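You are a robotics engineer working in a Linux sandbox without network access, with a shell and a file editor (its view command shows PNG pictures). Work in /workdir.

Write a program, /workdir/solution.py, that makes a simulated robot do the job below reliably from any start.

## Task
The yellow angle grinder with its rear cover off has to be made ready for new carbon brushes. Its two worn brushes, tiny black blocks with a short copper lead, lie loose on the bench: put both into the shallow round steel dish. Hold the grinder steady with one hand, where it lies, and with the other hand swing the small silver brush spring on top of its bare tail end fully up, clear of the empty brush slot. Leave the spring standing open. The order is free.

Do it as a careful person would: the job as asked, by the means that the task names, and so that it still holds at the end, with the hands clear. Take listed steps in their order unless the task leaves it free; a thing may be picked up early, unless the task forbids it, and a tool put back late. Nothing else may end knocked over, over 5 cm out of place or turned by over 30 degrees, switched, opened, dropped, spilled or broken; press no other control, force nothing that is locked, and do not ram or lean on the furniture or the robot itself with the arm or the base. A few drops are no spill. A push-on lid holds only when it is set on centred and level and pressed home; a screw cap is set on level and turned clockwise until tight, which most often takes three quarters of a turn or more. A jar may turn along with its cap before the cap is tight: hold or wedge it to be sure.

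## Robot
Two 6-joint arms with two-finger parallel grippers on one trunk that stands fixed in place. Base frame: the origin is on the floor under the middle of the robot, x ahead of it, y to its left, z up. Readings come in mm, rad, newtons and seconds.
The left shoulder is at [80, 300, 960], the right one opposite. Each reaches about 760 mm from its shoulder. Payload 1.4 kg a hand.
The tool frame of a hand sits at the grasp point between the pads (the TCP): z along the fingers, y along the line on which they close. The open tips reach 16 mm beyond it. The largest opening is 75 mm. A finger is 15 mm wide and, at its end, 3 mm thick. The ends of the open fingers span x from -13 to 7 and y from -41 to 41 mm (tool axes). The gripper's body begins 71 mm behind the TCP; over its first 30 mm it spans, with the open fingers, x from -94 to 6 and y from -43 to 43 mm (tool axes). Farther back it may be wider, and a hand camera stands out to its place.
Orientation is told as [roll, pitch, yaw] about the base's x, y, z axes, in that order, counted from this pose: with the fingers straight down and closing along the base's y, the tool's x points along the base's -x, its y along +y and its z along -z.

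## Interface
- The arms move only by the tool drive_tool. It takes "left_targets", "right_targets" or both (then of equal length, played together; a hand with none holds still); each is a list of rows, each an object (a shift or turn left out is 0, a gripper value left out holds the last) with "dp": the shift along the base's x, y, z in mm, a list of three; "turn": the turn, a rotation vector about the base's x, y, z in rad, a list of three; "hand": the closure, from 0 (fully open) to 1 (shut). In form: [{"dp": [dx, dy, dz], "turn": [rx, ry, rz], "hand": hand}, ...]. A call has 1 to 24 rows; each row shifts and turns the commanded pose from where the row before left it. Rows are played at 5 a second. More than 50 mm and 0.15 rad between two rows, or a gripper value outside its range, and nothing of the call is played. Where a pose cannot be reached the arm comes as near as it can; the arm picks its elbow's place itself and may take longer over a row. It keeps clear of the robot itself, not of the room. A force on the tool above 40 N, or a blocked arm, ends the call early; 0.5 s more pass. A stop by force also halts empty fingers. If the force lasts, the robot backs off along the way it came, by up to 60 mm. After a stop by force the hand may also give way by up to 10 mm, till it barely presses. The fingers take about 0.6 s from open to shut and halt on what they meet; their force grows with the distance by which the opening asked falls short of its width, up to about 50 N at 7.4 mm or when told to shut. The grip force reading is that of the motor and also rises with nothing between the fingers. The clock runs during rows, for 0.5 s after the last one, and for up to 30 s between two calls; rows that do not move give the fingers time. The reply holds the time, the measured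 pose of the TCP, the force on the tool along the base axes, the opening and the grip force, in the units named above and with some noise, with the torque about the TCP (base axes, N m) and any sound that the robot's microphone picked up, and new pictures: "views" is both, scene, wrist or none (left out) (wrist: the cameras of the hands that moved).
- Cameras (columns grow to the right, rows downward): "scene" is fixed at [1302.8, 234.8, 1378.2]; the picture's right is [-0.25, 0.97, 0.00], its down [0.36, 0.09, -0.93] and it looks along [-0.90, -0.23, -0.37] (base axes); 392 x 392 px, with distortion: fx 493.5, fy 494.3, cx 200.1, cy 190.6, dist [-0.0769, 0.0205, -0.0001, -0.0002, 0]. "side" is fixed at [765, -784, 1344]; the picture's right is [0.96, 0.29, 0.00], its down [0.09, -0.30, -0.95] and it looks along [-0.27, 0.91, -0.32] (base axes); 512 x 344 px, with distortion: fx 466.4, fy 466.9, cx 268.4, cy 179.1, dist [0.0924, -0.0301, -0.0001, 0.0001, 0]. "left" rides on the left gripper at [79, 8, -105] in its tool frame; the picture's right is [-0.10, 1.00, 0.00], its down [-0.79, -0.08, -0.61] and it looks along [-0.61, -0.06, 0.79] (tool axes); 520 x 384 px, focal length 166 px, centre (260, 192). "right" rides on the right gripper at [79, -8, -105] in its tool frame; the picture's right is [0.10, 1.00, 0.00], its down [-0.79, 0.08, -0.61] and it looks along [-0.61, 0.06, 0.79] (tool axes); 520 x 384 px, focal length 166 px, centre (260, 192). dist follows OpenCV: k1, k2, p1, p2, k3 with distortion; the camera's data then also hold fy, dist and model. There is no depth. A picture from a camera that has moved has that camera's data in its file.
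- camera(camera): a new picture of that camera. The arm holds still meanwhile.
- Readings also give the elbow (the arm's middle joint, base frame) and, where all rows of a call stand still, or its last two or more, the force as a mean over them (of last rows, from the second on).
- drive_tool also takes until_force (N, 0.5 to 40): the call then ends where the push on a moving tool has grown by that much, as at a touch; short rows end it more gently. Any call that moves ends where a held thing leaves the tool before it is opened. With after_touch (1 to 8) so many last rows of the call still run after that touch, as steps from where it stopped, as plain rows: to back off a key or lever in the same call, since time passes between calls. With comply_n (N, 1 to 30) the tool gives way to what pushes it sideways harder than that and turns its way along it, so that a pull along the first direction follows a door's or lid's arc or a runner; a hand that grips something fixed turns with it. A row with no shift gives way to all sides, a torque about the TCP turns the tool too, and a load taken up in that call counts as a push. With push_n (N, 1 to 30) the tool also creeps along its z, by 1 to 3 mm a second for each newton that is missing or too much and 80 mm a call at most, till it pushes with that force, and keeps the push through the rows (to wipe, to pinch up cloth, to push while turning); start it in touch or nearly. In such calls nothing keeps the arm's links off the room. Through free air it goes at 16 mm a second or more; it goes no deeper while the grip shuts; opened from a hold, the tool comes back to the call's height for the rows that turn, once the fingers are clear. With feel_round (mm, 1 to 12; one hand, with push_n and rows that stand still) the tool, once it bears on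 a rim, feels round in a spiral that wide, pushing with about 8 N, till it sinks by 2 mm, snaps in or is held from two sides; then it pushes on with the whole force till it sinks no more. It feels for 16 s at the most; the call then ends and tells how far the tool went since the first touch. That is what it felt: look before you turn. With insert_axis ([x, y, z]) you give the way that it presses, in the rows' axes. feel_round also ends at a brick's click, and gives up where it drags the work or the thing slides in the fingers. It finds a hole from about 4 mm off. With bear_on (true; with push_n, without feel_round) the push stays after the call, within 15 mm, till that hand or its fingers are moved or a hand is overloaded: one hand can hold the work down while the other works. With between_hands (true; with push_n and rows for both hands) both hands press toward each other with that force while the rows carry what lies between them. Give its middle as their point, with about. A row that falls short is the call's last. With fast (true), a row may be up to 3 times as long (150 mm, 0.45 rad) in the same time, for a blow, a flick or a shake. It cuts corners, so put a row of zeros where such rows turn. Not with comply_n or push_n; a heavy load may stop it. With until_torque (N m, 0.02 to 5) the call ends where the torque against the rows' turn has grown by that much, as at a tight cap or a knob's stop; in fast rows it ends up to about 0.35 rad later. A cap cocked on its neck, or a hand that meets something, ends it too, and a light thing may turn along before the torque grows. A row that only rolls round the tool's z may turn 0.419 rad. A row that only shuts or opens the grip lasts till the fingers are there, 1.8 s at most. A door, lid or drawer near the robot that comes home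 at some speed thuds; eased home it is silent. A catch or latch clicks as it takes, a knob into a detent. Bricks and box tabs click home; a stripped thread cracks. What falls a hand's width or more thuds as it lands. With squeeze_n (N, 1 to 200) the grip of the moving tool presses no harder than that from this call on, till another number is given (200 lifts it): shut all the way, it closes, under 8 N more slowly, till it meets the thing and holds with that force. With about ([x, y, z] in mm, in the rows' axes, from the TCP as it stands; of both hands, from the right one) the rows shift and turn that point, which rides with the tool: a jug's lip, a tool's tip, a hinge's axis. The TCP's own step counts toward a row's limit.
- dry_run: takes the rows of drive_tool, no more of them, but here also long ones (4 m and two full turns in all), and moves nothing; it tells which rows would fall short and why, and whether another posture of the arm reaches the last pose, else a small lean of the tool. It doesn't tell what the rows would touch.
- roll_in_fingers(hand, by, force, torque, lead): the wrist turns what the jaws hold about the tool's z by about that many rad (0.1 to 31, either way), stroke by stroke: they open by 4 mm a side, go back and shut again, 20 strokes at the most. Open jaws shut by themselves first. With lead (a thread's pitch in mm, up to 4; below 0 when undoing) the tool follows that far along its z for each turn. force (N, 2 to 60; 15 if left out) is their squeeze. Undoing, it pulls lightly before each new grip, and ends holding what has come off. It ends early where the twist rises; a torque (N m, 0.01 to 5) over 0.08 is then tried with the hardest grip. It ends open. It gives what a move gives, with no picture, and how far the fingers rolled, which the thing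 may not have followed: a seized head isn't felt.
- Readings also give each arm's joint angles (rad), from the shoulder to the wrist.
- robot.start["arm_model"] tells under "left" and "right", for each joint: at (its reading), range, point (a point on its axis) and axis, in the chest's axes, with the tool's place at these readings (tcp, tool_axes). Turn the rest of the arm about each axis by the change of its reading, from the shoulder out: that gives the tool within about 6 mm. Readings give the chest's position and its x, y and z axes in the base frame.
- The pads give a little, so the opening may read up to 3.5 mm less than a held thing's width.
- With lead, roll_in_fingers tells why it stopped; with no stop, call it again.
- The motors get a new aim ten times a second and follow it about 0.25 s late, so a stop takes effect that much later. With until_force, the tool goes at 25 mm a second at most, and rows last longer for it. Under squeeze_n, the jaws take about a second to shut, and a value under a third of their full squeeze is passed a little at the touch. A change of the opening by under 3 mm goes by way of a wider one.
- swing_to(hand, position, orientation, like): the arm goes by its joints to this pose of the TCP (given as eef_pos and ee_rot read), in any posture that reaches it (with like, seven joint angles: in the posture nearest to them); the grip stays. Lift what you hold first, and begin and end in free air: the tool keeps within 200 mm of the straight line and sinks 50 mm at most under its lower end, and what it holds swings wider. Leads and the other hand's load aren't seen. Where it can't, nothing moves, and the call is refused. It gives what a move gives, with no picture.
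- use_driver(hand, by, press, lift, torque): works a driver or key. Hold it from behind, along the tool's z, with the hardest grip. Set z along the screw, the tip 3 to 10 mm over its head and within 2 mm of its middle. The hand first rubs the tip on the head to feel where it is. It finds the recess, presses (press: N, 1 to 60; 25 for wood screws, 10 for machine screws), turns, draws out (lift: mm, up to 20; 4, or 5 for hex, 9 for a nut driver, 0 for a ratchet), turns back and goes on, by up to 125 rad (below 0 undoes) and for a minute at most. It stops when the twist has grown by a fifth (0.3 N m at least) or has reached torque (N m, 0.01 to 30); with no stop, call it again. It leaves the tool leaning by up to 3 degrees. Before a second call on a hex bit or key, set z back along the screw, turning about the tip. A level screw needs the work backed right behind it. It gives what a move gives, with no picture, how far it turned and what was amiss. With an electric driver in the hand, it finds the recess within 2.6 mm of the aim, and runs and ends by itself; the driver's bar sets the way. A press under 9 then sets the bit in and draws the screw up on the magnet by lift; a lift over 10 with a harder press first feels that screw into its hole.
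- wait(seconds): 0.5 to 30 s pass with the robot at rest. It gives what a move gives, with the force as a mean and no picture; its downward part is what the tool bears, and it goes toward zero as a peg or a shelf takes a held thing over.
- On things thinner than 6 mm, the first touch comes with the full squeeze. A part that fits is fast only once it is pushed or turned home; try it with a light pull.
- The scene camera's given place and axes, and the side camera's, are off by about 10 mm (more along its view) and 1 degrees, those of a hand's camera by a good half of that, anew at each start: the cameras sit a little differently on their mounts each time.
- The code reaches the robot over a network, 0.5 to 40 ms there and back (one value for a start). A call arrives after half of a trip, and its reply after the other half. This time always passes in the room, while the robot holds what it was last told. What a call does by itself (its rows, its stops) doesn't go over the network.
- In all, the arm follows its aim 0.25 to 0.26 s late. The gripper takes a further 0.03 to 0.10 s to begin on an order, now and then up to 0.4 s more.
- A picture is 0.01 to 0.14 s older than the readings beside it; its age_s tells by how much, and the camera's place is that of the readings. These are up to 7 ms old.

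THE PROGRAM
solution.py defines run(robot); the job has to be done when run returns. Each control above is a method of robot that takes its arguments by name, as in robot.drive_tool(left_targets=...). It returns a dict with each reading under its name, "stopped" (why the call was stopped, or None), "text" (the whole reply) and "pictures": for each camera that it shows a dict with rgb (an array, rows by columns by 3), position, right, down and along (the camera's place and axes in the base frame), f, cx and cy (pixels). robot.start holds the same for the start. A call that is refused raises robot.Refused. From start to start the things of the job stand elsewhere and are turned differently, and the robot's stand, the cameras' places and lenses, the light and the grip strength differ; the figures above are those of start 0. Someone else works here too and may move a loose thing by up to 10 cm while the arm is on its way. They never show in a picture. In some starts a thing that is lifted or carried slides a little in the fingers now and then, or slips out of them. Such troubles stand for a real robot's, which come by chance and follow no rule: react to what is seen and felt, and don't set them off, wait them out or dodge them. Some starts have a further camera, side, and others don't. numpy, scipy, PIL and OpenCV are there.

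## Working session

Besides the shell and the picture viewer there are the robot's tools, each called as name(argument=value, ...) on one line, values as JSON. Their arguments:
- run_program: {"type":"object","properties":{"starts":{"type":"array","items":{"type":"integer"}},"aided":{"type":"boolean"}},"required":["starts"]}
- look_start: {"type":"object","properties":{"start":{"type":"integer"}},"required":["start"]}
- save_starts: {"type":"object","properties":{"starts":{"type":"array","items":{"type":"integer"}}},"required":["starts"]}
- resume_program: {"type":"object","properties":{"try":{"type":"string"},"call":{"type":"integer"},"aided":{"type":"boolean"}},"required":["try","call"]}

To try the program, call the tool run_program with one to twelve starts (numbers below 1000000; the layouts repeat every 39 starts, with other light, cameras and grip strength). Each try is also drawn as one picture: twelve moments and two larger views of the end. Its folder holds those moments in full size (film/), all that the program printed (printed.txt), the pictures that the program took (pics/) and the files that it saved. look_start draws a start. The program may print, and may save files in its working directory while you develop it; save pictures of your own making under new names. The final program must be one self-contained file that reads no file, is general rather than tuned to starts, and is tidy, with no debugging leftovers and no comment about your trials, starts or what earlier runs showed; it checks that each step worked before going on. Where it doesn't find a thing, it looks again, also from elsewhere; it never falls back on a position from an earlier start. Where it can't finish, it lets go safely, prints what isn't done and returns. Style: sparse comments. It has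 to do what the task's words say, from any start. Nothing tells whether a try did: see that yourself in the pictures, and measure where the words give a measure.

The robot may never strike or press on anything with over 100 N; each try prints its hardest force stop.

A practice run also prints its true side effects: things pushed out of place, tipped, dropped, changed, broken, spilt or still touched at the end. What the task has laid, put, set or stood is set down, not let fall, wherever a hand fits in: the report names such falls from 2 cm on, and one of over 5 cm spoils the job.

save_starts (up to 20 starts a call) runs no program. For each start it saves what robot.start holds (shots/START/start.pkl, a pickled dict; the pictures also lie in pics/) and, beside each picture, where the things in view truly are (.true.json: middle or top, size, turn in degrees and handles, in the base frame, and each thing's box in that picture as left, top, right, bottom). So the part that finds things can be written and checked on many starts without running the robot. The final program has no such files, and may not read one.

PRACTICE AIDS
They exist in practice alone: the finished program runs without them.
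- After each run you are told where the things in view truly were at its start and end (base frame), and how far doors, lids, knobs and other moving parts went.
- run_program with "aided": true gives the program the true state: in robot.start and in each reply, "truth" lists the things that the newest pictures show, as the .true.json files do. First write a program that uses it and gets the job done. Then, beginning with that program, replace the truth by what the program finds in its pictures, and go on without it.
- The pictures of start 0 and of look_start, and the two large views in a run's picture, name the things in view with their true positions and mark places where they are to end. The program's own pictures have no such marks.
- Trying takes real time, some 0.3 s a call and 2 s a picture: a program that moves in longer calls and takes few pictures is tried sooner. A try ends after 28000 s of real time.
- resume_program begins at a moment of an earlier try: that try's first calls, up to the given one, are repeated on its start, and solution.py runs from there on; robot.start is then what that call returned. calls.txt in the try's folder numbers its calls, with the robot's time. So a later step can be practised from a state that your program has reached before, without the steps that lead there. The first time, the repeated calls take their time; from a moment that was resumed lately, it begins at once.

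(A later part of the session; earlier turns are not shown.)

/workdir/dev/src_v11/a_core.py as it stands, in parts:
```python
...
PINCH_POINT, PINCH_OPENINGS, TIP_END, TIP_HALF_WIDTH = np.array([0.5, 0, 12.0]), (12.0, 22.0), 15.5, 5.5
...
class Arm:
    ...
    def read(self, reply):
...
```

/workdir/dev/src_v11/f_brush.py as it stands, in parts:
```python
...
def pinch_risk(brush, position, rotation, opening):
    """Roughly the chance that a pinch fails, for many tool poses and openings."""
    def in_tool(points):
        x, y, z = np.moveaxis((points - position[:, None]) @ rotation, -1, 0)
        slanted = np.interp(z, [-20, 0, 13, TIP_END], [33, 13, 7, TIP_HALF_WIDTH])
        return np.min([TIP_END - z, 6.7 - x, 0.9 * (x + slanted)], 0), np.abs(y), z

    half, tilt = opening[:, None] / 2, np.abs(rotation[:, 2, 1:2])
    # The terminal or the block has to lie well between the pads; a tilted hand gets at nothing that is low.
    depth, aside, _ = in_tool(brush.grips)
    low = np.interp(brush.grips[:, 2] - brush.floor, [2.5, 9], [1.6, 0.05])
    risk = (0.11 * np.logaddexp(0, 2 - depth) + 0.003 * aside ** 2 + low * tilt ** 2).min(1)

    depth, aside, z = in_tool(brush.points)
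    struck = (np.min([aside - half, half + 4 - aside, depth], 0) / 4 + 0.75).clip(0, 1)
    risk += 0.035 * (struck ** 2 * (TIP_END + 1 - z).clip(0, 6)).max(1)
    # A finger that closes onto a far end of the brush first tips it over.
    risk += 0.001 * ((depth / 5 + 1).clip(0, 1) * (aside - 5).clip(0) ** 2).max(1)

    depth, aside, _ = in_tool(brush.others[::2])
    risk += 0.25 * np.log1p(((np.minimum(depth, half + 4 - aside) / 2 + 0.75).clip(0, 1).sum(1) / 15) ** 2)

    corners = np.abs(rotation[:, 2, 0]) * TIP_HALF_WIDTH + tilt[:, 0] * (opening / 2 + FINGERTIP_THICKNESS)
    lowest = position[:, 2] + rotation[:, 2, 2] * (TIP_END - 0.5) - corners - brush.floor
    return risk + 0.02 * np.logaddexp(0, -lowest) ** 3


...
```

```bash
cd /workdir && sed -n 1,16p src/f_brush.py && sed -n 62,330p src/f_brush.py
```

```text
# --------------------------------------------------------------- the brushes

def evolve(rng, cost, plans, steps):
    """The cheapest plan that is bred from these over some generations, and its cost."""
    for k in range(9):
        costs = cost(plans)
        best = plans[np.argsort(costs)[:max(80 - 10 * k, 10)]]
        children = best[np.arange(1200) % len(best)] + rng.normal(size=(1200, len(steps))) * steps * 0.75 ** k
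        plans = np.vstack([best, children])
    return best[:1], costs.min()


def hover_point(target, rotation):
    return target - 45 * rotation[..., 2] + 4 * UP


    spheres = hand_spheres(arm, 0)[FINGER_SPHERES:]
    gap = (position[:, 2:] + rotation[:, 2] @ spheres[:, :3].T - spheres[:, 3]).min(1) - brush.floor
    leeway = np.minimum(arm.inverse(position, rotation)[1], gap / 200).clip(max=0.05)
    best, least = evolve(rng, cost, plans[np.argsort(-leeway, kind="stable")[:6000]], [1.5, 1.5, 1.5, 0.12, 0.08, 0.15, 2.5])
    target, rotation, opening = (part[0] for part in unpack(best))
    position = target - rotation @ PINCH_POINT  #dbg
    print("pinch cost %.2f lean %.2f tilt %.2f open %.0f bend %.2f" % (least, best[0, 4], rotation[2, 1], opening, arm.inverse(position, rotation)[0][2]),  #dbg
          "gap %.1f" % np.minimum(*rig.clearances(arm, position, rotation, 15))[FINGER_SPHERES:].min(), (brush.terminal - target) @ rotation, "others", len(brush.others))  #dbg
    return least, (target, rotation, opening)


def plan_drag(rig, arm, brush, opening):
    """The cost of the best drag; the lower fingertip in the tool, where it comes to rest, the tool's axes and the stroke."""
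    middle = np.r_[(brush.grips[1] + brush.points.mean(0))[:2] / 2, brush.floor]
    outline, corners = brush.points - middle, grid([-94, 6], [-43, 43], [-68])

    def unpack(plans):
        rotation, beyond = attitude(*plans[:, :3].T), plans[:, 3:]
        outward, slope = unit(rotation[:, :, 2] * [1, 1, 0]), np.tan((FINGER_LEVEL - plans[:, 1:2]).clip(0, 1))
        height = (outline[:, 2] - slope * (beyond - outward @ outline.T).clip(0)).max(1).clip(1)
        tip = np.sign(rotation[:, 2, 1:2]) * [0, -opening / 2 - FINGERTIP_THICKNESS, 0] + TIP_END * UP
        return tip, middle + beyond * outward + np.outer(height, UP), rotation, -DRAG_STROKE * outward

    def cost(plans):
        tip, rest, rotation, stroke = unpack(plans)
        position = rest - np.einsum("nij,nj->ni", rotation, tip)
        strain = np.maximum(*(rig.strain(arm, p, rotation, opening, 18, 16) for p in (position, position + stroke)))
        way = middle + 8 * UP + stroke[:, None] * np.c_[[0.4, 0.6, 0.8, 1]]
        crowded = (1 - rig.room.gaps(way).min(1) / 25).clip(0)
        along, aside = (axis @ (brush.clutter - middle).T / DRAG_STROKE for axis in (stroke, np.cross(stroke, UP)))
        swept = ((np.abs(aside) < 13) & (np.abs(along + plans[:, 3:] - DRAG_STROKE / 2 - 5) < DRAG_STROKE / 2 + 12)).sum(1)
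        grounded = (1 - (position[:, 2] + (rotation[:, 2] @ corners.T).min(1) - brush.floor) / 14).clip(0)
        return (strain + 1.5 * crowded ** 2 + 0.1 * swept + 4 * grounded ** 2 + 4 * (plans[:, 3] / 17 - 1) ** 2
                + 3 * rotation[:, 2, 0] ** 2 + 2 * (plans[:, 1] - 0.75) ** 2)

    plans = np.c_[rig.angles(arm, middle, 8000), rig.rng.uniform(8, 17, 8000)]
    best, least = evolve(rig.rng, cost, plans, [0.12, 0.08, 0.15, 2])
    tip, rest, rotation, stroke = (part[0] for part in unpack(best))  #dbg
    position = rest - rotation @ tip  #dbg
    print("drag cost %.2f open %.0f reach %.0f" % (least, opening, arm.reach(middle)), (best[0] - [arm.azimuth(middle), 0, 0, 0]).round(2).tolist(), "bend %.2f" % arm.inverse(position, rotation)[0][2],  #dbg
          "gap %.1f height %.1f" % (np.minimum(*rig.clearances(arm, position, rotation, opening))[FINGER_SPHERES:].min(), rest[2] - brush.floor))  #dbg
    return least, [opening] + [part[0] for part in unpack(best)]


def drag_brush(rig, arm, brush, deeper, opening, tip, rest, rotation, stroke):
    """Lay a finger lightly over the far side of a brush and draw it nearer."""
    over = (brush.points[:, 2].max() - rest[2] + 6) * UP - rotation @ tip
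    # The base joint sticks most, so the hand is lined up first and then advances without it.
    outward = heading(arm.azimuth(rest + over + rotation @ arm.wrist_in_tool))
    if not rig.travel(arm, arm.inverse(rest + over + 24 * UP - 32 * outward, rotation)[0], opening=opening):
        return
    rig.glide(arm, rest + over + 6 * UP - 27 * outward, rotation, step=3)
    rest, side = rest + brush.sight(rig.look(arm))[0], np.cross(UP, outward)
    for _ in range(6):
        aside = (rest - arm.locate(tip)) @ side
        print("%.1f" % aside, end=" ")  #dbg
        if abs(aside) < 1.5 or not rig.nudge(arm, aside * side, tip):
            break
    rig.glide(arm, rest + over, rotation, step=3, onward=True)
    print("over", arm.locate(tip) - rest, end=" ")  #dbg
    SNAP(rig, arm)  #dbg
    if rotation[2, 2] < -0.4:
        rig.settle(arm, rest + 2 * UP, tip, 2.5)

    # Pressed on hard or by the whole arm, the fingertip would topple the brush outward.
    bow = arm.signs[3] * np.eye(6)[3] / 240
    for _ in range(5):
        high = arm.locate(tip)[2] - rest[2] + deeper
        if high < 0.3 or not rig.sweep(arm, arm.aim + (0.6 * high + 0.7) * bow, step=3):
            break
    print("on", arm.locate(tip) - rest, _, end=" ")  #dbg
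    SNAP(rig, arm)  #dbg
    shares = np.linspace(0, 1, 15)
    path = np.array([arm.inverse(rest + share * stroke - rotation @ tip, rotation)[0] for share in shares])
    rig.sweep(arm, *(arm.aim + path - path[0] + np.outer(shares * DRAG_SINK, bow))[1:], step=5)
    print("dragged", arm.locate(tip) - rest, arm.force, np.degrees(arm.aim - arm.q))  #dbg
    SNAP(rig, arm)  #dbg
    rig.sweep(arm, arm.raised(arm.q, 0.06), step=10)


def pick_brush(rig, arm, brush, planned, rotation, opening):
    """Pinch the brush and lift it; return the pose of the pinch, or None if nothing is held."""
    back, offset = -rotation[:, 2], rotation @ PINCH_POINT
    hover = hover_point(planned, rotation)
    # A stretched arm jitters when it is corrected, so it advances in strokes that never turn back.
    stretched = back[2] < 0.54

    def advance(point, tolerance, onward=stretched):
        if not rig.glide(arm, point - offset, rotation, step=3, onward=onward):
            return np.inf
        return rig.settle(arm, point, PINCH_POINT, tolerance)

    def grasp(point):
        for rise in (0, 2, 3.5):
            if advance(point + rise * UP, 2 if stretched else 1.2) > 2.7:
                break
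            print((arm.locate(PINCH_POINT) - point) @ rotation, end=" ")  #dbg
            for squeeze in (5, 15):
                rig.drive(arm, [], opening=0, rest=6, squeeze_n=squeeze)
            print("shut", arm.opening, end=" ")  #dbg
            too_much = brush.leaning and arm.opening > TERMINAL_WIDTH and rise < 3
            if holds_brush(arm) and not too_much:
                return True
            rig.drive(arm, [], opening=opening, rest=4)
            if not too_much:
                break
        return False

    if not rig.travel(arm, arm.inverse(hover - offset, rotation)[0], opening=opening):
        return None
    shift, clear = brush.sight(rig.look(arm))
    target, held = planned + shift, False
    if advance(target + 28 * back, 5, False) < 8:
        if not clear:
            shift, clear = brush.sight(rig.look(arm))
            target = planned + shift
        if clear and advance(target + 12 * back, 4 if stretched else 1.5) < 5:
            shift, clear = brush.sight(rig.look(arm))
            print((arm.locate(PINCH_POINT) - target - 12 * back) @ rotation, end=" ")  #dbg
            if clear and np.linalg.norm(planned + shift - target) < 4.5:
                target += 0.7 * (planned + shift - target)
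            held = grasp(target)
    rig.glide(arm, target + 20 * back + 22 * UP - offset, rotation, step=5)
    print("lifted", arm.opening)  #dbg
    return (target, rotation) if held and holds_brush(arm) else None


def holds_brush(arm):
    return arm.gripping and 1.2 < arm.opening < RELEASE_OPENING + 3


def plan_release(rig, arm, taken):
    """A place just over the dish's floor, apart from the taken ones, and tool axes that reach it."""
    room, count = rig.room, 60000
    radius, bearing, extra = rig.rng.uniform([0, 0, -25], [40, 2 * np.pi, 25], (count, 3)).T
    target = np.r_[room.dish[:2], room.bench] + radius[:, None] * heading(bearing) + np.outer(RELEASE_HEIGHT + extra.clip(0), UP)
    rotation = attitude(*rig.angles(arm, room.dish, count).T)
    cost = rig.strain(arm, target - rotation @ PINCH_POINT, rotation, RELEASE_OPENING, 0, 10)
    cost += 0.2 * (radius / 36) ** 2 + (extra.clip(0) / 12) ** 2 + 0.03 * np.linalg.norm(rotation - arm.pose()[1], axis=(1, 2)) ** 2
    for offset in taken:
        cost += (1 - np.linalg.norm((target - room.dish - offset)[:, :2], axis=1) / 35).clip(0) ** 2 * 3
    if cost.min() > BARRED:
        raise Failure("the dish is out of reach")
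    k = cost.argmin()
    position = target - rotation @ PINCH_POINT  #dbg
    print("release cost %.2f lean %.2f tilt %.2f bend %.2f" % (cost[k], np.arccos(-rotation[k, 2, 2]), rotation[k, 2, 1], arm.inverse(position[k], rotation[k])[0][2]),  #dbg
          "gap %.1f" % rig.clearances(arm, position[k], rotation[k], RELEASE_OPENING)[0].min(), target[k] - room.dish+[0,0,room.dish[2]-room.bench])  #dbg
    return target[k], rotation[k]


def track_dish(room, views, doubt, reach=130):
    """Follow the dish if it shows farther from its place than these pictures can err; return whether it shows."""
    dish, fit = find_dish(views, Area(room.dish - reach, room.dish + reach, 2), room.bench)
    print("dish", dish - room.dish if fit > 0.3 else "", "%.2f" % fit, end=" ")  #dbg
    if fit > 0.3 and np.hypot(*(dish - room.dish)[:2]) > doubt:
        room.dish = dish
    return fit > 0.3


def inspect_dish(rig, arm):
    room = rig.room
    for distances, extent, reach in (((120, 300), 60, 130), ((200, 380), 120, 200), ((200, 380), 120, 400)):
        views = rig.inspect(arm, np.r_[room.dish[:2], room.bench + DISH_FLOOR], 3, distances, extent, steepness=0.8)
        if len(views) > 1 and track_dish(room, views, 3, reach):
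            return views
    raise Failure("the dish is not to be seen")


def set_down(rig, arm, target, rotation):
    """Lower the pinched brush from above onto the target and let go of it."""
    position = target - rotation @ PINCH_POINT
    above = arm.raised(arm.inverse(position, rotation)[0], 0.1)
    rig.glide(arm, position + 8 * UP, rotation)
    rig.glide(arm, position, rotation, step=4)
    rig.settle(arm, target, PINCH_POINT, 2.5)
    print("down", arm.locate(PINCH_POINT) - target, arm.opening)  #dbg
    rig.drive(arm, [], opening=max(RELEASE_OPENING, arm.opening + 5), rest=4)
    rig.glide(arm, position + 15 * UP, rotation, step=5, opening=RELEASE_OPENING + 9)
    rig.sweep(arm, above, step=10)


def carry_to_dish(rig, arm, taken):
    """Set the pinched brush down in the dish, unless it is lost on the way."""
    room = rig.room
    for doubt in (8, 12, 16, 20):
        dish = room.dish
        target, rotation = plan_release(rig, arm, taken)
        arrived = rig.travel(arm, arm.raised(arm.inverse(target - rotation @ PINCH_POINT, rotation)[0], 0.1))
        if not holds_brush(arm):
            return
        if arrived and track_dish(room, [rig.look(arm)], doubt) and room.dish is dish:
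            set_down(rig, arm, target, rotation)
            taken.append(target - dish)
            return
        inspect_dish(rig, arm)
    raise Failure("the hand does not get over the dish")


class Search:
    """Leads to brushes on the bench: spots to look at closely, and regions to look over for such spots."""

    def __init__(self, rig):
        self.rig, self.leads, self.refuted, self.looks = rig, [], [], 0

    def start_over(self):
        """Draw leads from all the pictures so far, forgetting what has been ruled out."""
        rig, self.refuted = self.rig, []
        (x0, y0), (x1, y1) = WORKSPACE
        for arm, corners in ((rig.right, ((x0, y0), (x1, 100))), (rig.left, ((x0, -100), (x1, y1)))):
            self.add_spots([view for view in rig.survey.views if view.arm is arm], Area(*corners, 1.25))
        for place in grid(np.arange(x0 + 120, x1 - 100, 170), np.arange(y0 + 120, y1, 170), [rig.room.bench]):
            if rig.room.on_bench(place):
                self.leads.append((0.2 - np.linalg.norm(place - rig.room.dish) / 8000, place, True))

    def add_spots(self, views, area):
        room = self.rig.room
        for score, terminal in find_brushes(views, area, room.bench, 10):
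            score *= 1 if room.on_bench(terminal) else 0.4
            score *= 1 if room.gaps(np.r_[terminal[:2], room.bench + 12][None])[0] > 4 else 0.6
            score *= 0.5 ** sum(np.linalg.norm(terminal - places, axis=1).min() < 15 for places in self.refuted)
            known = [k for k, (_, place, wide) in enumerate(self.leads) if not wide and np.linalg.norm(terminal - place) < 15]
            if known:
                score = max(score, self.leads.pop(known[0])[0])
            if score > 0.15 and np.hypot(*(terminal - room.dish)[:2]) > DISH_RADIUS - 10:
                self.leads.append((score, terminal, False))

    def follow(self, place, wide):
        """Look here before anywhere else."""
        self.leads.append((1, np.r_[place[:2], self.rig.room.bench], wide))

    def next_brush(self):
        """The arm to use, and the brush."""
        rig, room = self.rig, self.rig.room
        while self.looks < 60:
            self.looks += 1
            if not self.leads:
                self.start_over()
                continue
            self.leads.sort(key=lambda lead: lead[0])
            promise, place, wide = self.leads.pop()
            arm = rig.take_arm(lambda a: max(a.reach(place), a.reach(room.dish) - 45))
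            views = rig.inspect(arm, place, *((4, (150, 320), 100, 0.8) if wide else (3, (80, 260), 30)))
            print("\nlead %.2f" % promise, place.round(), wide, arm.name, len(views), end=" ")  #dbg
            if len(views) < 2:
                continue
            track_dish(room, views, 18)
            if wide:
                self.add_spots(views, Area(place - 170, place + 170, 1))
                continue
            brush = Brush(views, place, room.bench)
            aside = np.hypot(*(brush.terminal - place)[:2]) > 18
            if brush.doubtful or aside and (promise == 1 or brush.likeness > 0.08):
                views += rig.inspect(arm, brush.terminal, 2, (80, 260), 30)
                brush = Brush(views, brush.terminal if aside else place, room.bench)
            print("close %.2f" % brush.likeness, brush.terminal - place, "wu"[brush.form[1][2] > 3], np.degrees(brush.pose[3:]).round())  #dbg
            KEEP(views, place, brush.likeness, brush.terminal)  #dbg
            if brush.likeness > 0.22:
                if np.hypot(*(brush.terminal - place)[:2]) > 12:
                    self.leads.append((promise / 2, place, False))
                return arm, brush
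            self.refuted.append((place, brush.terminal))
            if promise == 1 or promise > 0.27 and brush.brass < 0.2:
                self.leads.append((0.26, place, True))
        raise Failure("no further brush is to be seen")


def stow_brushes(rig):
    search, taken, dragged, carried, stowed = Search(rig), [], [], 0, 0
    for _ in range(26):
```

```bash
cd /workdir && sed -n 330,400p src/f_brush.py; grep -n "PINCH_POINT =\|TIP_END\b.*=\|TIP_HALF_WIDTH.*=" src/a_core.py; cat src/h_run.py; cat dev/build.py
```

```text
    for _ in range(26):
        arm, brush = search.next_brush()
        MARK('brush%d' % _)  #dbg
        cost, plan = plan_pinch(rig, arm, brush)
        # Far out, a pinch that misses may push the brush out of reach.
        acceptable = np.interp(arm.reach(brush.terminal), [690, 730], [0.33, 0.1]) + 0.02 * len(dragged)
        if cost > acceptable and len(dragged) < 14:
            drag_cost, drag = min((plan_drag(rig, arm, brush, opening) for opening in DRAG_OPENINGS), key=lambda p: p[0])
            if drag_cost < min(0.3 + 2 * cost, 3):
                misses = sum(np.linalg.norm(brush.terminal - place) < 4 for place in dragged)
                drag_brush(rig, arm, brush, min(misses, 3), *drag)
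                dragged.append(brush.terminal)
                search.follow(brush.terminal + 0.4 * drag[-1], False)
                continue
        if cost > 2:
            continue
        pinch = pick_brush(rig, arm, brush, *plan)
        if pinch is None:
            search.follow(brush.terminal, False)
            continue
        carried += 1
        try:
            carry_to_dish(rig, arm, taken)
        finally:
            if holds_brush(arm) and rig.travel(arm, arm.raised(arm.inverse(pinch[0] - pinch[1] @ PINCH_POINT, pinch[1])[0], 0.1)):
                set_down(rig, arm, *pinch)
        last = arm.locate(PINCH_POINT)
        for _ in range(2):
            count = count_terminals(inspect_dish(rig, arm), rig.room.dish, rig.room.bench)
            if count > stowed:
                break
        else:
            for share in (0.8, 0.2):
                search.follow(pinch[0] + share * (last - pinch[0]), True)
        stowed = min(count, carried)
        if stowed >= 2:
            return
    raise Failure("a brush cannot be picked up")
24:PINCH_POINT, PINCH_OPENINGS, TIP_END, TIP_HALF_WIDTH = np.array([0.5, 0, 12.0]), (12.0, 22.0), 15.5, 5.5
# ------------------------------------------------------------------- the job

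def withdraw(rig):
    for arm in rig.arms:
        rig.park(arm)


def run(robot):
    rig = Rig(robot)
    MARK("start", rig)  #dbg
    for step, undone in ((map_room, "the brushes and the spring are untouched"),
                         (stow_brushes, "the brushes are not both in the dish"),
                         (open_spring, "the spring does not stand fully open"),
                         (withdraw, "the hands are not both back at rest")):
        try:
            step(rig)
        except (Failure, robot.Refused) as reason:
            print("Not done: %s (%s)." % (undone, reason))
            if rig.room is None:
                return
        MARK(step.__name__)  #dbg
import sys,glob,re
src='\n\n'.join(open(f).read().rstrip('\n')+'\n' for f in sorted(glob.glob('/workdir/src/*.py')))
if sys.argv[1]=='final': src=''.join(l for l in src.splitlines(True) if not l.rstrip().endswith('#dbg'))
else: src+=open('/workdir/dev/hooks.py').read()
if len(sys.argv)>2: src+=open(sys.argv[2]).read()
compile(src,'s','exec');open('/workdir/solution.py','w').write(src);print(src.count('\n'),'lines')
```

```bash
cd /workdir && python - <<'E'
p='src/f_brush.py';s=open(p).read()
s=s.replace('''    def in_tool(points):
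        x, y, z = np.moveaxis((points - position[:, None]) @ rotation, -1, 0)
        slanted = np.interp(z, [-20, 0, 13, TIP_END], [33, 13, 7, TIP_HALF_WIDTH])
        return np.min([TIP_END - z, 6.7 - x, 0.9 * (x + slanted)], 0), np.abs(y), z
''','''    def in_tool(points, chamfer=-np.inf):
        x, y, z = np.moveaxis((points - position[:, None]) @ rotation, -1, 0)
        slanted = np.interp(z, [-20, 0, 13, TIP_END], [33, 13, 7, TIP_HALF_WIDTH])
        end, edge = TIP_END - z, np.minimum(6.7 - x, 0.9 * (x + slanted))
        return np.min([end, edge, 0.7 * (end + edge) - chamfer], 0), np.abs(y), z
''')
s=s.replace("depth, aside, _ = in_tool(brush.grips)","depth, aside, _ = in_tool(brush.grips, 3.4)")
open(p,'w').write(s)
E
python dev/build.py dev
```

```text
1797 lines
```

run_program(starts=[794,833,528,370,371,373,374])

```text
start 794: the program ran to its end; ended at 688 s after 435 calls; force stops 0; side effects: none; picture: runs/099_start794/film.png
truly, at the start (base frame, mm): worn carbon brush middle [787.0, -50.0, 927.0], turned 13.0 degrees; steel parts dish middle [720.0, 68.0, 941.0], turned 4.0 degrees; used carbon brush middle [700.0, -76.0, 927.0], turned -90.0 degrees; angle grinder middle [581.0, 182.0, 959.0], turned 0.0 degrees; guard clamp lever middle [559.0, 321.0, 955.0], turned to -0.0 degrees (shut 0.0, open 70.0); worn grinding disc middle [580.0, 298.0, 938.0], turned -90.0 degrees; rear cover middle [580.0, -241.0, 950.0], turned 1.0 degrees; disc guard middle [590.0, 269.0, 940.0], turned to -0.0 degrees (shut -40.0, open 40.0); cover screw middle [569.0, -408.0, 923.0], turned -140.0 degrees; spindle lock button middle [570.0, 257.0, 1002.0], slid to -0.0 (shut 0.0, open 4.0); solder spool middle [559.0, 442.0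, 938.0], turned -90.0 degrees; grinder switch middle [615.0, 171.0, 963.0], slid to -0.0 (shut 0.0, open 12.0); cross-head screwdriver middle [569.0, -63.0, 928.0], turned -66.0 degrees; grinder cord middle [679.0, -331.0, 929.0]; tape lock slider middle [649.0, 434.0, 937.0], slid to 0.0 (shut 0.0, open 6.0); tape hook middle [653.0, 448.0, 937.0], slid to -0.0 (shut 0.0, open 48.0)
truly, at the end (base frame, mm): worn carbon brush middle [723.0, 77.0, 941.0], turned 6.0 degrees; steel parts dish middle [720.0, 66.0, 941.0], turned 1.0 degrees; used carbon brush middle [745.0, 63.0, 937.0], turned -13.0 degrees; angle grinder middle [581.0, 182.0, 959.0], turned 1.0 degrees; spindle lock button middle [570.0, 257.0, 1002.0], slid to -0.0 (shut 0.0, open 4.0); guard clamp lever middle [559.0, 321.0, 955.0], turned to -0.0 degrees (shut 0.0, open 70.0); rear cover middle [580.0, -240.0, 950.0], turned 3.0 degrees; worn grinding disc middle [580.0, 297.0, 938.0], turned -89.0 degrees; disc guard middle [590.0, 269.0, 940.0], turned to -0.0 degrees (shut -40.0, open 40.0); solder spool middle [559.0, 442.0, 938.0], turned -90.0 degrees; grinder switch middle [616.0, 171.0, 963.0], slid to -0.0 (shut 0.0, open 12.0); cross-head screwdriver middle [569.0, -62.0, 928.0], turned -67.0 degrees; grinder cord middle [679.0, -330.0, 928.0]; tape lock slider middle [649.0, 434.0, 937.0], slid to 0.0 (shut 0.0, open 6.0); tape hook middle [653.0, 448.0, 937.0], slid to -0.0 (shut 0.0, open 48.0); tape measure middle [685.0, 431.0, 937.0], turned -87.0 degrees
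truly, parts that move: guard clamp lever turns from 0 (shut) to 70 (open) degrees: -0 at the start, -0 to -0 on the way, -0 at the end; disc guard turns from -40 (shut) to 40 (open) degrees: -0 at the start, -0 to -0 on the way, -0 at the end; spindle lock button slides from 0 (shut) to 4 (open) mm: -0 at the start, -0 to -0 on the way, -0 at the end; grinder switch slides from 0 (shut) to 12 (open) mm: -0 at the start, -0 to -0 on the way, -0 at the end; tape lock slider slides from 0 (shut) to 6 (open) mm: 0 at the start, 0 to 0 on the way, 0 at the end; tape hook slides from 0 (shut) to 48 (open) mm: -0 at the start, -0 to -0 on the way, -0 at the end; brush box flap turns from 0 (shut) to 130 (open) degrees: -0 at the start, -0 to -0 on the way, -0 at the end; upper brush spring turns from 0 (shut) to 80 (open) degrees: 0 at the start, 0 to 80 on the way, 80 at the end
drags 3 leads 6 pinches 6 shut 6.1 0.0 3.9 releases 2 hold 57.7 pushes 19 watch 5 85 86 80 85

start 833: the program ran to its end; ended at 881 s after 555 calls; force stops 0; side effects: none; picture: runs/099_start833/film.png
truly, at the start (base frame, mm): worn carbon brush middle [787.0, -50.0, 927.0], turned 13.0 degrees; steel parts dish middle [720.0, 68.0, 941.0], turned 4.0 degrees; used carbon brush middle [700.0, -76.0, 927.0], turned -90.0 degrees; angle grinder middle [581.0, 182.0, 959.0], turned 0.0 degrees; worn grinding disc middle [580.0, 298.0, 938.0], turned -90.0 degrees; disc guard middle [590.0, 269.0, 940.0], turned to -0.0 degrees (shut -40.0, open 40.0); rear cover middle [580.0, -241.0, 950.0], turned 1.0 degrees; cover screw middle [569.0, -408.0, 923.0], turned -140.0 degrees; spindle lock button middle [570.0, 257.0, 1002.0], slid to -0.0 (shut 0.0, open 4.0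); solder spool middle [559.0, 442.0, 938.0], turned -90.0 degrees; grinder switch middle [615.0, 171.0, 963.0], slid to -0.0 (shut 0.0, open 12.0); cross-head screwdriver middle [569.0, -63.0, 928.0], turned -66.0 degrees; grinder cord middle [679.0, -331.0, 929.0]; tape lock slider middle [649.0, 434.0, 937.0], slid to 0.0 (shut 0.0, open 6.0); tape hook middle [653.0, 448.0, 937.0], slid to -0.0 (shut 0.0, open 48.0); tape measure middle [685.0, 431.0, 937.0], turned -87.0 degrees
truly, at the end (base frame, mm): worn carbon brush middle [716.0, 32.0, 937.0], turned 116.0 degrees; steel parts dish middle [720.0, 66.0, 941.0], turned 1.0 degrees; used carbon brush middle [740.0, 86.0, 937.0], turned 60.0 degrees; angle grinder middle [581.0, 183.0, 959.0], turned 1.0 degrees; spindle lock button middle [570.0, 257.0, 1002.0], slid to -0.0 (shut 0.0, open 4.0); guard clamp lever middle [558.0, 321.0, 955.0], turned to -0.0 degrees (shut 0.0, open 70.0); worn grinding disc middle [579.0, 298.0, 938.0], turned -89.0 degrees; rear cover middle [580.0, -240.0, 950.0], turned 3.0 degrees; disc guard middle [590.0, 269.0, 940.0], turned to -0.0 degrees (shut -40.0, open 40.0); solder spool middle [559.0, 442.0, 938.0], turned -90.0 degrees; grinder switch middle [616.0, 171.0, 963.0], slid to -0.0 (shut 0.0, open 12.0); cross-head screwdriver middle [569.0, -62.0, 928.0], turned -67.0 degrees; tape lock slider middle [649.0, 434.0, 937.0], slid to 0.0 (shut 0.0, open 6.0); grinder cord middle [679.0, -330.0, 928.0]; tape hook middle [653.0, 448.0, 937.0], slid to -0.0 (shut 0.0, open 48.0); tape measure middle [685.0, 431.0, 937.0], turned -87.0 degrees
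truly, parts that move: disc guard turns from -40 (shut) to 40 (open) degrees: -0 at the start, -0 to -0 on the way, -0 at the end; spindle lock button slides from 0 (shut) to 4 (open) mm: -0 at the start, -0 to -0 on the way, -0 at the end; grinder switch slides from 0 (shut) to 12 (open) mm: -0 at the start, -0 to -0 on the way, -0 at the end; tape lock slider slides from 0 (shut) to 6 (open) mm: 0 at the start, 0 to 0 on the way, 0 at the end; tape hook slides from 0 (shut) to 48 (open) mm: -0 at the start, -0 to -0 on the way, -0 at the end; guard clamp lever turns from 0 (shut) to 70 (open) degrees: -0 at the start, -0 to -0 on the way, -0 at the end; brush box flap turns from 0 (shut) to 130 (open) degrees: -0 at the start, -0 to -0 on the way, -0 at the end; upper brush spring turns from 0 (shut) to 80 (open) degrees: 0 at the start, 0 to 80 on the way, 80 at the end
drags 7 leads 9 pinches 9 shut 6.3 4.3 releases 2 hold 57.9 pushes 25 watch 9 3 80 79

start 528: the program ran to its end; ended at 514 s after 331 calls; force stops 0; side effects: none; picture: runs/099_start528/film.png
truly, at the start (base frame, mm): worn carbon brush middle [790.0, -69.0, 927.0], turned -113.0 degrees; steel parts dish middle [715.0, 30.0, 941.0], turned -90.0 degrees; used carbon brush middle [700.0, -126.0, 927.0], turned -90.0 degrees; angle grinder middle [581.0, 132.0, 959.0], turned 0.0 degrees; guard clamp lever middle [559.0, 271.0, 955.0], turned to -0.0 degrees (shut 0.0, open 70.0); solder spool middle [559.0, 392.0, 938.0], turned -90.0 degrees; rear cover middle [580.0, -291.0, 950.0], turned 1.0 degrees; worn grinding disc middle [580.0, 248.0, 938.0], turned -90.0 degrees; disc guard middle [590.0, 219.0, 940.0], turned to -0.0 degrees (shut -40.0, open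 40.0); spindle lock button middle [570.0, 207.0, 1002.0], slid to -0.0 (shut 0.0, open 4.0); cover screw middle [569.0, -458.0, 923.0], turned -140.0 degrees; cross-head screwdriver middle [569.0, -113.0, 928.0], turned -66.0 degrees; grinder switch middle [615.0, 121.0, 963.0], slid to -0.0 (shut 0.0, open 12.0); grinder cord middle [679.0, -381.0, 929.0]; tape measure middle [685.0, 381.0, 937.0], turned -87.0 degrees; soldering gun middle [637.0, 607.0, 936.0], turned -103.0 degrees
truly, at the end (base frame, mm): worn carbon brush middle [739.0, -13.0, 937.0], turned -83.0 degrees; steel parts dish middle [716.0, 29.0, 941.0], turned -90.0 degrees; used carbon brush middle [725.0, 29.0, 937.0], turned 27.0 degrees; angle grinder middle [582.0, 133.0, 959.0], turned 1.0 degrees; spindle lock button middle [570.0, 207.0, 1002.0], slid to -0.0 (shut 0.0, open 4.0); guard clamp lever middle [558.0, 271.0, 955.0], turned to -0.0 degrees (shut 0.0, open 70.0); rear cover middle [580.0, -290.0, 950.0], turned 3.0 degrees; solder spool middle [559.0, 392.0, 938.0], turned -90.0 degrees; worn grinding disc middle [579.0, 248.0, 938.0], turned -89.0 degrees; disc guard middle [590.0, 219.0, 940.0], turned to -0.0 degrees (shut -40.0, open 40.0); cross-head screwdriver middle [569.0, -112.0, 928.0], turned -67.0 degrees; tape lock slider middle [649.0, 384.0, 937.0], slid to 0.0 (shut 0.0, open 6.0); tape hook middle [653.0, 398.0, 937.0], slid to -0.0 (shut 0.0, open 48.0); grinder switch middle [616.0, 121.0, 963.0], slid to -0.0 (shut 0.0, open 12.0); grinder cord middle [680.0, -380.0, 929.0]; tape measure middle [685.0, 381.0, 937.0], turned -87.0 degrees
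truly, parts that move: guard clamp lever turns from 0 (shut) to 70 (open) degrees: -0 at the start, -0 to -0 on the way, -0 at the end; disc guard turns from -40 (shut) to 40 (open) degrees: -0 at the start, -0 to -0 on the way, -0 at the end; spindle lock button slides from 0 (shut) to 4 (open) mm: -0 at the start, -0 to -0 on the way, -0 at the end; grinder switch slides from 0 (shut) to 12 (open) mm: -0 at the start, -0 to -0 on the way, -0 at the end; tape lock slider slides from 0 (shut) to 6 (open) mm: 0 at the start, 0 to 0 on the way, 0 at the end; tape hook slides from 0 (shut) to 48 (open) mm: -0 at the start, -0 to -0 on the way, -0 at the end; spare switch rocker turns from -10 (shut) to 10 (open) degrees: -10 at the start, -10 to -10 on the way, -10 at the end; brush box flap turns from 0 (shut) to 130 (open) degrees: -0 at the start, -0 to -0 on the way, -0 at the end
drags 0 leads 4 pinches 2 shut 6.3 3.4 releases 2 hold 58.4 pushes 29 watch 4 79 77

start 370: the program ran to its end; ended at 384 s after 269 calls; force stops 0; side effects: none; picture: runs/099_start370/film.png
truly, at the start (base frame, mm): worn carbon brush middle [602.0, -179.0, 927.0], turned -84.0 degrees; steel parts dish middle [670.0, -12.0, 941.0], turned 0.0 degrees; used carbon brush middle [650.0, -126.0, 927.0], turned -90.0 degrees; angle grinder middle [531.0, 132.0, 959.0], turned 0.0 degrees; solder spool middle [509.0, 392.0, 938.0], turned -90.0 degrees; rear cover middle [530.0, -291.0, 950.0], turned 1.0 degrees; worn grinding disc middle [530.0, 248.0, 938.0], turned -90.0 degrees; disc guard middle [540.0, 219.0, 940.0], turned to -0.0 degrees (shut -40.0, open 40.0); spindle lock button middle [520.0, 207.0, 1002.0], slid to -0.0 (shut 0.0, open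 4.0); cover screw middle [519.0, -458.0, 923.0], turned -140.0 degrees; cross-head screwdriver middle [519.0, -113.0, 928.0], turned -66.0 degrees; grinder switch middle [565.0, 121.0, 963.0], slid to -0.0 (shut 0.0, open 12.0); grinder cord middle [629.0, -381.0, 929.0]; tape measure middle [635.0, 381.0, 937.0], turned -87.0 degrees; side handle middle [464.0, 610.0, 941.0], turned 172.0 degrees; soldering gun middle [587.0, 607.0, 936.0], turned -103.0 degrees
truly, at the end (base frame, mm): worn carbon brush middle [701.0, -25.0, 937.0], turned -61.0 degrees; steel parts dish middle [670.0, -12.0, 941.0], turned 0.0 degrees; used carbon brush middle [665.0, -2.0, 941.0], turned -92.0 degrees; angle grinder middle [531.0, 132.0, 959.0], turned 0.0 degrees; spindle lock button middle [520.0, 207.0, 1002.0], slid to -0.0 (shut 0.0, open 4.0); guard clamp lever middle [509.0, 271.0, 955.0], turned to -0.0 degrees (shut 0.0, open 70.0); rear cover middle [530.0, -290.0, 950.0], turned 2.0 degrees; worn grinding disc middle [530.0, 248.0, 938.0], turned -90.0 degrees; solder spool middle [509.0, 392.0, 938.0], turned -90.0 degrees; disc guard middle [540.0, 218.0, 940.0], turned to 0.0 degrees (shut -40.0, open 40.0); cross-head screwdriver middle [519.0, -112.0, 928.0], turned -67.0 degrees; tape lock slider middle [599.0, 384.0, 937.0], slid to 0.0 (shut 0.0, open 6.0); tape hook middle [603.0, 398.0, 937.0], slid to -0.0 (shut 0.0, open 48.0); grinder switch middle [565.0, 121.0, 963.0], slid to -0.0 (shut 0.0, open 12.0); tape measure middle [635.0, 381.0, 937.0], turned -87.0 degrees; grinder cord middle [629.0, -380.0, 928.0]
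truly, parts that move: disc guard turns from -40 (shut) to 40 (open) degrees: -0 at the start, -0 to -0 on the way, 0 at the end; spindle lock button slides from 0 (shut) to 4 (open) mm: -0 at the start, -0 to -0 on the way, -0 at the end; grinder switch slides from 0 (shut) to 12 (open) mm: -0 at the start, -0 to -0 on the way, -0 at the end; guard clamp lever turns from 0 (shut) to 70 (open) degrees: -0 at the start, -0 to -0 on the way, -0 at the end; tape lock slider slides from 0 (shut) to 6 (open) mm: 0 at the start, 0 to 0 on the way, 0 at the end; tape hook slides from 0 (shut) to 48 (open) mm: -0 at the start, -0 to -0 on the way, -0 at the end; brush box flap turns from 0 (shut) to 130 (open) degrees: -0 at the start, -0 to -0 on the way, -0 at the end; spare switch rocker turns from -10 (shut) to 10 (open) degrees: -10 at the start, -10 to -10 on the way, -10 at the end
drags 0 leads 2 pinches 2 shut 6.4 4.4 releases 2 hold 55.8 pushes 21 watch 2 79 80

start 371: the program ran to its end; ended at 418 s after 283 calls; force stops 0; side effects: none; picture: runs/099_start371/film.png
truly, at the start (base frame, mm): worn carbon brush middle [642.0, -184.0, 927.0], turned 84.0 degrees; steel parts dish middle [674.0, 49.0, 941.0], turned 7.0 degrees; used carbon brush middle [650.0, -126.0, 927.0], turned -90.0 degrees; angle grinder middle [531.0, 132.0, 959.0], turned 0.0 degrees; solder spool middle [509.0, 392.0, 938.0], turned -90.0 degrees; rear cover middle [530.0, -291.0, 950.0], turned 1.0 degrees; worn grinding disc middle [530.0, 248.0, 938.0], turned -90.0 degrees; disc guard middle [540.0, 219.0, 940.0], turned to -0.0 degrees (shut -40.0, open 40.0); spindle lock button middle [520.0, 207.0, 1002.0], slid to -0.0 (shut 0.0, open 4.0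); cover screw middle [519.0, -458.0, 923.0], turned -140.0 degrees; cross-head screwdriver middle [519.0, -113.0, 928.0], turned -66.0 degrees; tape lock slider middle [599.0, 384.0, 937.0], slid to 0.0 (shut 0.0, open 6.0); grinder switch middle [565.0, 121.0, 963.0], slid to -0.0 (shut 0.0, open 12.0); grinder cord middle [629.0, -381.0, 929.0]; tape measure middle [635.0, 381.0, 937.0], turned -87.0 degrees; side handle middle [464.0, 610.0, 941.0], turned 172.0 degrees
truly, at the end (base frame, mm): worn carbon brush middle [690.0, 12.0, 941.0], turned 139.0 degrees; steel parts dish middle [674.0, 47.0, 941.0], turned 4.0 degrees; used carbon brush middle [687.0, 52.0, 941.0], turned -134.0 degrees; angle grinder middle [531.0, 132.0, 959.0], turned 1.0 degrees; spindle lock button middle [520.0, 207.0, 1002.0], slid to -0.0 (shut 0.0, open 4.0); guard clamp lever middle [509.0, 271.0, 955.0], turned to -0.0 degrees (shut 0.0, open 70.0); rear cover middle [530.0, -290.0, 950.0], turned 2.0 degrees; worn grinding disc middle [529.0, 248.0, 938.0], turned -89.0 degrees; solder spool middle [509.0, 392.0, 938.0], turned -90.0 degrees; disc guard middle [540.0, 219.0, 940.0], turned to 0.0 degrees (shut -40.0, open 40.0); cross-head screwdriver middle [519.0, -112.0, 928.0], turned -67.0 degrees; tape lock slider middle [599.0, 384.0, 937.0], slid to 0.0 (shut 0.0, open 6.0); cover screw middle [519.0, -458.0, 923.0], turned -140.0 degrees; tape hook middle [603.0, 398.0, 937.0], slid to -0.0 (shut 0.0, open 48.0); grinder switch middle [566.0, 121.0, 963.0], slid to -0.0 (shut 0.0, open 12.0); tape measure middle [635.0, 381.0, 937.0], turned -87.0 degrees
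truly, parts that move: disc guard turns from -40 (shut) to 40 (open) degrees: -0 at the start, -0 to -0 on the way, 0 at the end; spindle lock button slides from 0 (shut) to 4 (open) mm: -0 at the start, -0 to -0 on the way, -0 at the end; tape lock slider slides from 0 (shut) to 6 (open) mm: 0 at the start, 0 to 0 on the way, 0 at the end; grinder switch slides from 0 (shut) to 12 (open) mm: -0 at the start, -0 to -0 on the way, -0 at the end; guard clamp lever turns from 0 (shut) to 70 (open) degrees: -0 at the start, -0 to -0 on the way, -0 at the end; tape hook slides from 0 (shut) to 48 (open) mm: -0 at the start, -0 to -0 on the way, -0 at the end; brush box flap turns from 0 (shut) to 130 (open) degrees: -0 at the start, -0 to -0 on the way, -0 at the end; spare switch rocker turns from -10 (shut) to 10 (open) degrees: -10 at the start, -10 to -10 on the way, -10 at the end
drags 0 leads 2 pinches 2 shut 4.2 7.6 releases 2 hold 55.5 pushes 16 watch 6 79 81

start 373: the program ran to its end; ended at 609 s after 429 calls; force stops 0; side effects: none; picture: runs/099_start373/film.png
truly, at the start (base frame, mm): worn carbon brush middle [669.0, -174.0, 927.0], turned 31.0 degrees; steel parts dish middle [665.0, 54.0, 941.0], turned -94.0 degrees; used carbon brush middle [650.0, -126.0, 927.0], turned -90.0 degrees; angle grinder middle [531.0, 132.0, 959.0], turned 0.0 degrees; solder spool middle [509.0, 392.0, 938.0], turned -90.0 degrees; rear cover middle [530.0, -291.0, 950.0], turned 1.0 degrees; worn grinding disc middle [530.0, 248.0, 938.0], turned -90.0 degrees; disc guard middle [540.0, 219.0, 940.0], turned to -0.0 degrees (shut -40.0, open 40.0); spindle lock button middle [520.0, 207.0, 1002.0], slid to -0.0 (shut 0.0, open 4.0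); cover screw middle [519.0, -458.0, 923.0], turned -140.0 degrees; cross-head screwdriver middle [519.0, -113.0, 928.0], turned -66.0 degrees; tape lock slider middle [599.0, 384.0, 937.0], slid to 0.0 (shut 0.0, open 6.0); grinder switch middle [565.0, 121.0, 963.0], slid to -0.0 (shut 0.0, open 12.0); grinder cord middle [629.0, -381.0, 929.0]; tape measure middle [635.0, 381.0, 937.0], turned -87.0 degrees; side handle middle [464.0, 610.0, 941.0], turned 172.0 degrees
truly, at the end (base frame, mm): worn carbon brush middle [703.0, 25.0, 937.0], turned 55.0 degrees; steel parts dish middle [665.0, 54.0, 941.0], turned -94.0 degrees; used carbon brush middle [680.0, 63.0, 937.0], turned -13.0 degrees; angle grinder middle [531.0, 132.0, 959.0], turned 1.0 degrees; spindle lock button middle [520.0, 207.0, 1002.0], slid to -0.0 (shut 0.0, open 4.0); guard clamp lever middle [509.0, 271.0, 955.0], turned to -0.0 degrees (shut 0.0, open 70.0); rear cover middle [530.0, -290.0, 950.0], turned 1.0 degrees; worn grinding disc middle [530.0, 247.0, 938.0], turned -89.0 degrees; solder spool middle [509.0, 392.0, 938.0], turned -90.0 degrees; disc guard middle [540.0, 219.0, 940.0], turned to 0.0 degrees (shut -40.0, open 40.0); cross-head screwdriver middle [519.0, -112.0, 928.0], turned -67.0 degrees; tape lock slider middle [599.0, 384.0, 937.0], slid to 0.0 (shut 0.0, open 6.0); tape hook middle [603.0, 398.0, 937.0], slid to -0.0 (shut 0.0, open 48.0); grinder switch middle [566.0, 121.0, 963.0], slid to -0.0 (shut 0.0, open 12.0); grinder cord middle [629.0, -380.0, 928.0]; tape measure middle [635.0, 381.0, 937.0], turned -87.0 degrees
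truly, parts that move: disc guard turns from -40 (shut) to 40 (open) degrees: -0 at the start, -0 to -0 on the way, 0 at the end; spindle lock button slides from 0 (shut) to 4 (open) mm: -0 at the start, -0 to -0 on the way, -0 at the end; tape lock slider slides from 0 (shut) to 6 (open) mm: 0 at the start, 0 to 0 on the way, 0 at the end; grinder switch slides from 0 (shut) to 12 (open) mm: -0 at the start, -0 to -0 on the way, -0 at the end; guard clamp lever turns from 0 (shut) to 70 (open) degrees: -0 at the start, -0 to -0 on the way, -0 at the end; tape hook slides from 0 (shut) to 48 (open) mm: -0 at the start, -0 to -0 on the way, -0 at the end; brush box flap turns from 0 (shut) to 130 (open) degrees: -0 at the start, -0 to -0 on the way, -0 at the end; spare switch rocker turns from -10 (shut) to 10 (open) degrees: -10 at the start, -10 to -10 on the way, -10 at the end
drags 0 leads 5 pinches 2 shut 4.3 4.2 releases 2 hold 55.7 pushes 41 watch 6 78 79

start 374: the program ran to its end; ended at 432 s after 283 calls; force stops 0; side effects: none; picture: runs/099_start374/film.png
truly, at the start (base frame, mm): worn carbon brush middle [623.0, -163.0, 927.0], turned -175.0 degrees; steel parts dish middle [686.0, 34.0, 941.0], turned 4.0 degrees; used carbon brush middle [650.0, -126.0, 927.0], turned -90.0 degrees; angle grinder middle [531.0, 132.0, 959.0], turned 0.0 degrees; solder spool middle [509.0, 392.0, 938.0], turned -90.0 degrees; rear cover middle [530.0, -291.0, 950.0], turned 1.0 degrees; worn grinding disc middle [530.0, 248.0, 938.0], turned -90.0 degrees; disc guard middle [540.0, 219.0, 940.0], turned to -0.0 degrees (shut -40.0, open 40.0); spindle lock button middle [520.0, 207.0, 1002.0], slid to -0.0 (shut 0.0, open 4.0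); cover screw middle [519.0, -458.0, 923.0], turned -140.0 degrees; cross-head screwdriver middle [519.0, -113.0, 928.0], turned -66.0 degrees; grinder switch middle [565.0, 121.0, 963.0], slid to -0.0 (shut 0.0, open 12.0); grinder cord middle [629.0, -381.0, 929.0]; tape measure middle [635.0, 381.0, 937.0], turned -87.0 degrees; side handle middle [464.0, 610.0, 941.0], turned 172.0 degrees; soldering gun middle [587.0, 607.0, 936.0], turned -103.0 degrees
truly, at the end (base frame, mm): worn carbon brush middle [681.0, 11.0, 941.0], turned -151.0 degrees; steel parts dish middle [686.0, 33.0, 941.0], turned 3.0 degrees; used carbon brush middle [696.0, 45.0, 941.0], turned -129.0 degrees; angle grinder middle [531.0, 132.0, 959.0], turned 0.0 degrees; spindle lock button middle [520.0, 207.0, 1002.0], slid to -0.0 (shut 0.0, open 4.0); guard clamp lever middle [509.0, 271.0, 955.0], turned to -0.0 degrees (shut 0.0, open 70.0); rear cover middle [533.0, -292.0, 950.0], turned 5.0 degrees; worn grinding disc middle [530.0, 248.0, 938.0], turned -90.0 degrees; solder spool middle [509.0, 392.0, 938.0], turned -90.0 degrees; disc guard middle [540.0, 219.0, 940.0], turned to -0.0 degrees (shut -40.0, open 40.0); cross-head screwdriver middle [520.0, -112.0, 928.0], turned -67.0 degrees; tape lock slider middle [599.0, 384.0, 937.0], slid to 0.0 (shut 0.0, open 6.0); tape hook middle [603.0, 398.0, 937.0], slid to -0.0 (shut 0.0, open 48.0); grinder switch middle [566.0, 121.0, 963.0], slid to -0.0 (shut 0.0, open 12.0); grinder cord middle [630.0, -379.0, 928.0]; tape measure middle [635.0, 381.0, 937.0], turned -87.0 degrees
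truly, parts that move: disc guard turns from -40 (shut) to 40 (open) degrees: -0 at the start, -0 to -0 on the way, -0 at the end; spindle lock button slides from 0 (shut) to 4 (open) mm: -0 at the start, -0 to -0 on the way, -0 at the end; grinder switch slides from 0 (shut) to 12 (open) mm: -0 at the start, -0 to -0 on the way, -0 at the end; guard clamp lever turns from 0 (shut) to 70 (open) degrees: -0 at the start, -0 to -0 on the way, -0 at the end; tape lock slider slides from 0 (shut) to 6 (open) mm: 0 at the start, 0 to 0 on the way, 0 at the end; tape hook slides from 0 (shut) to 48 (open) mm: -0 at the start, -0 to -0 on the way, -0 at the end; brush box flap turns from 0 (shut) to 130 (open) degrees: -0 at the start, -0 to -0 on the way, -0 at the end; spare switch rocker turns from -10 (shut) to 10 (open) degrees: -10 at the start, -10 to -10 on the way, -10 at the end
drags 0 leads 2 pinches 2 shut 4.9 4.8 releases 2 hold 55.8 pushes 22 watch 6 81 81
```

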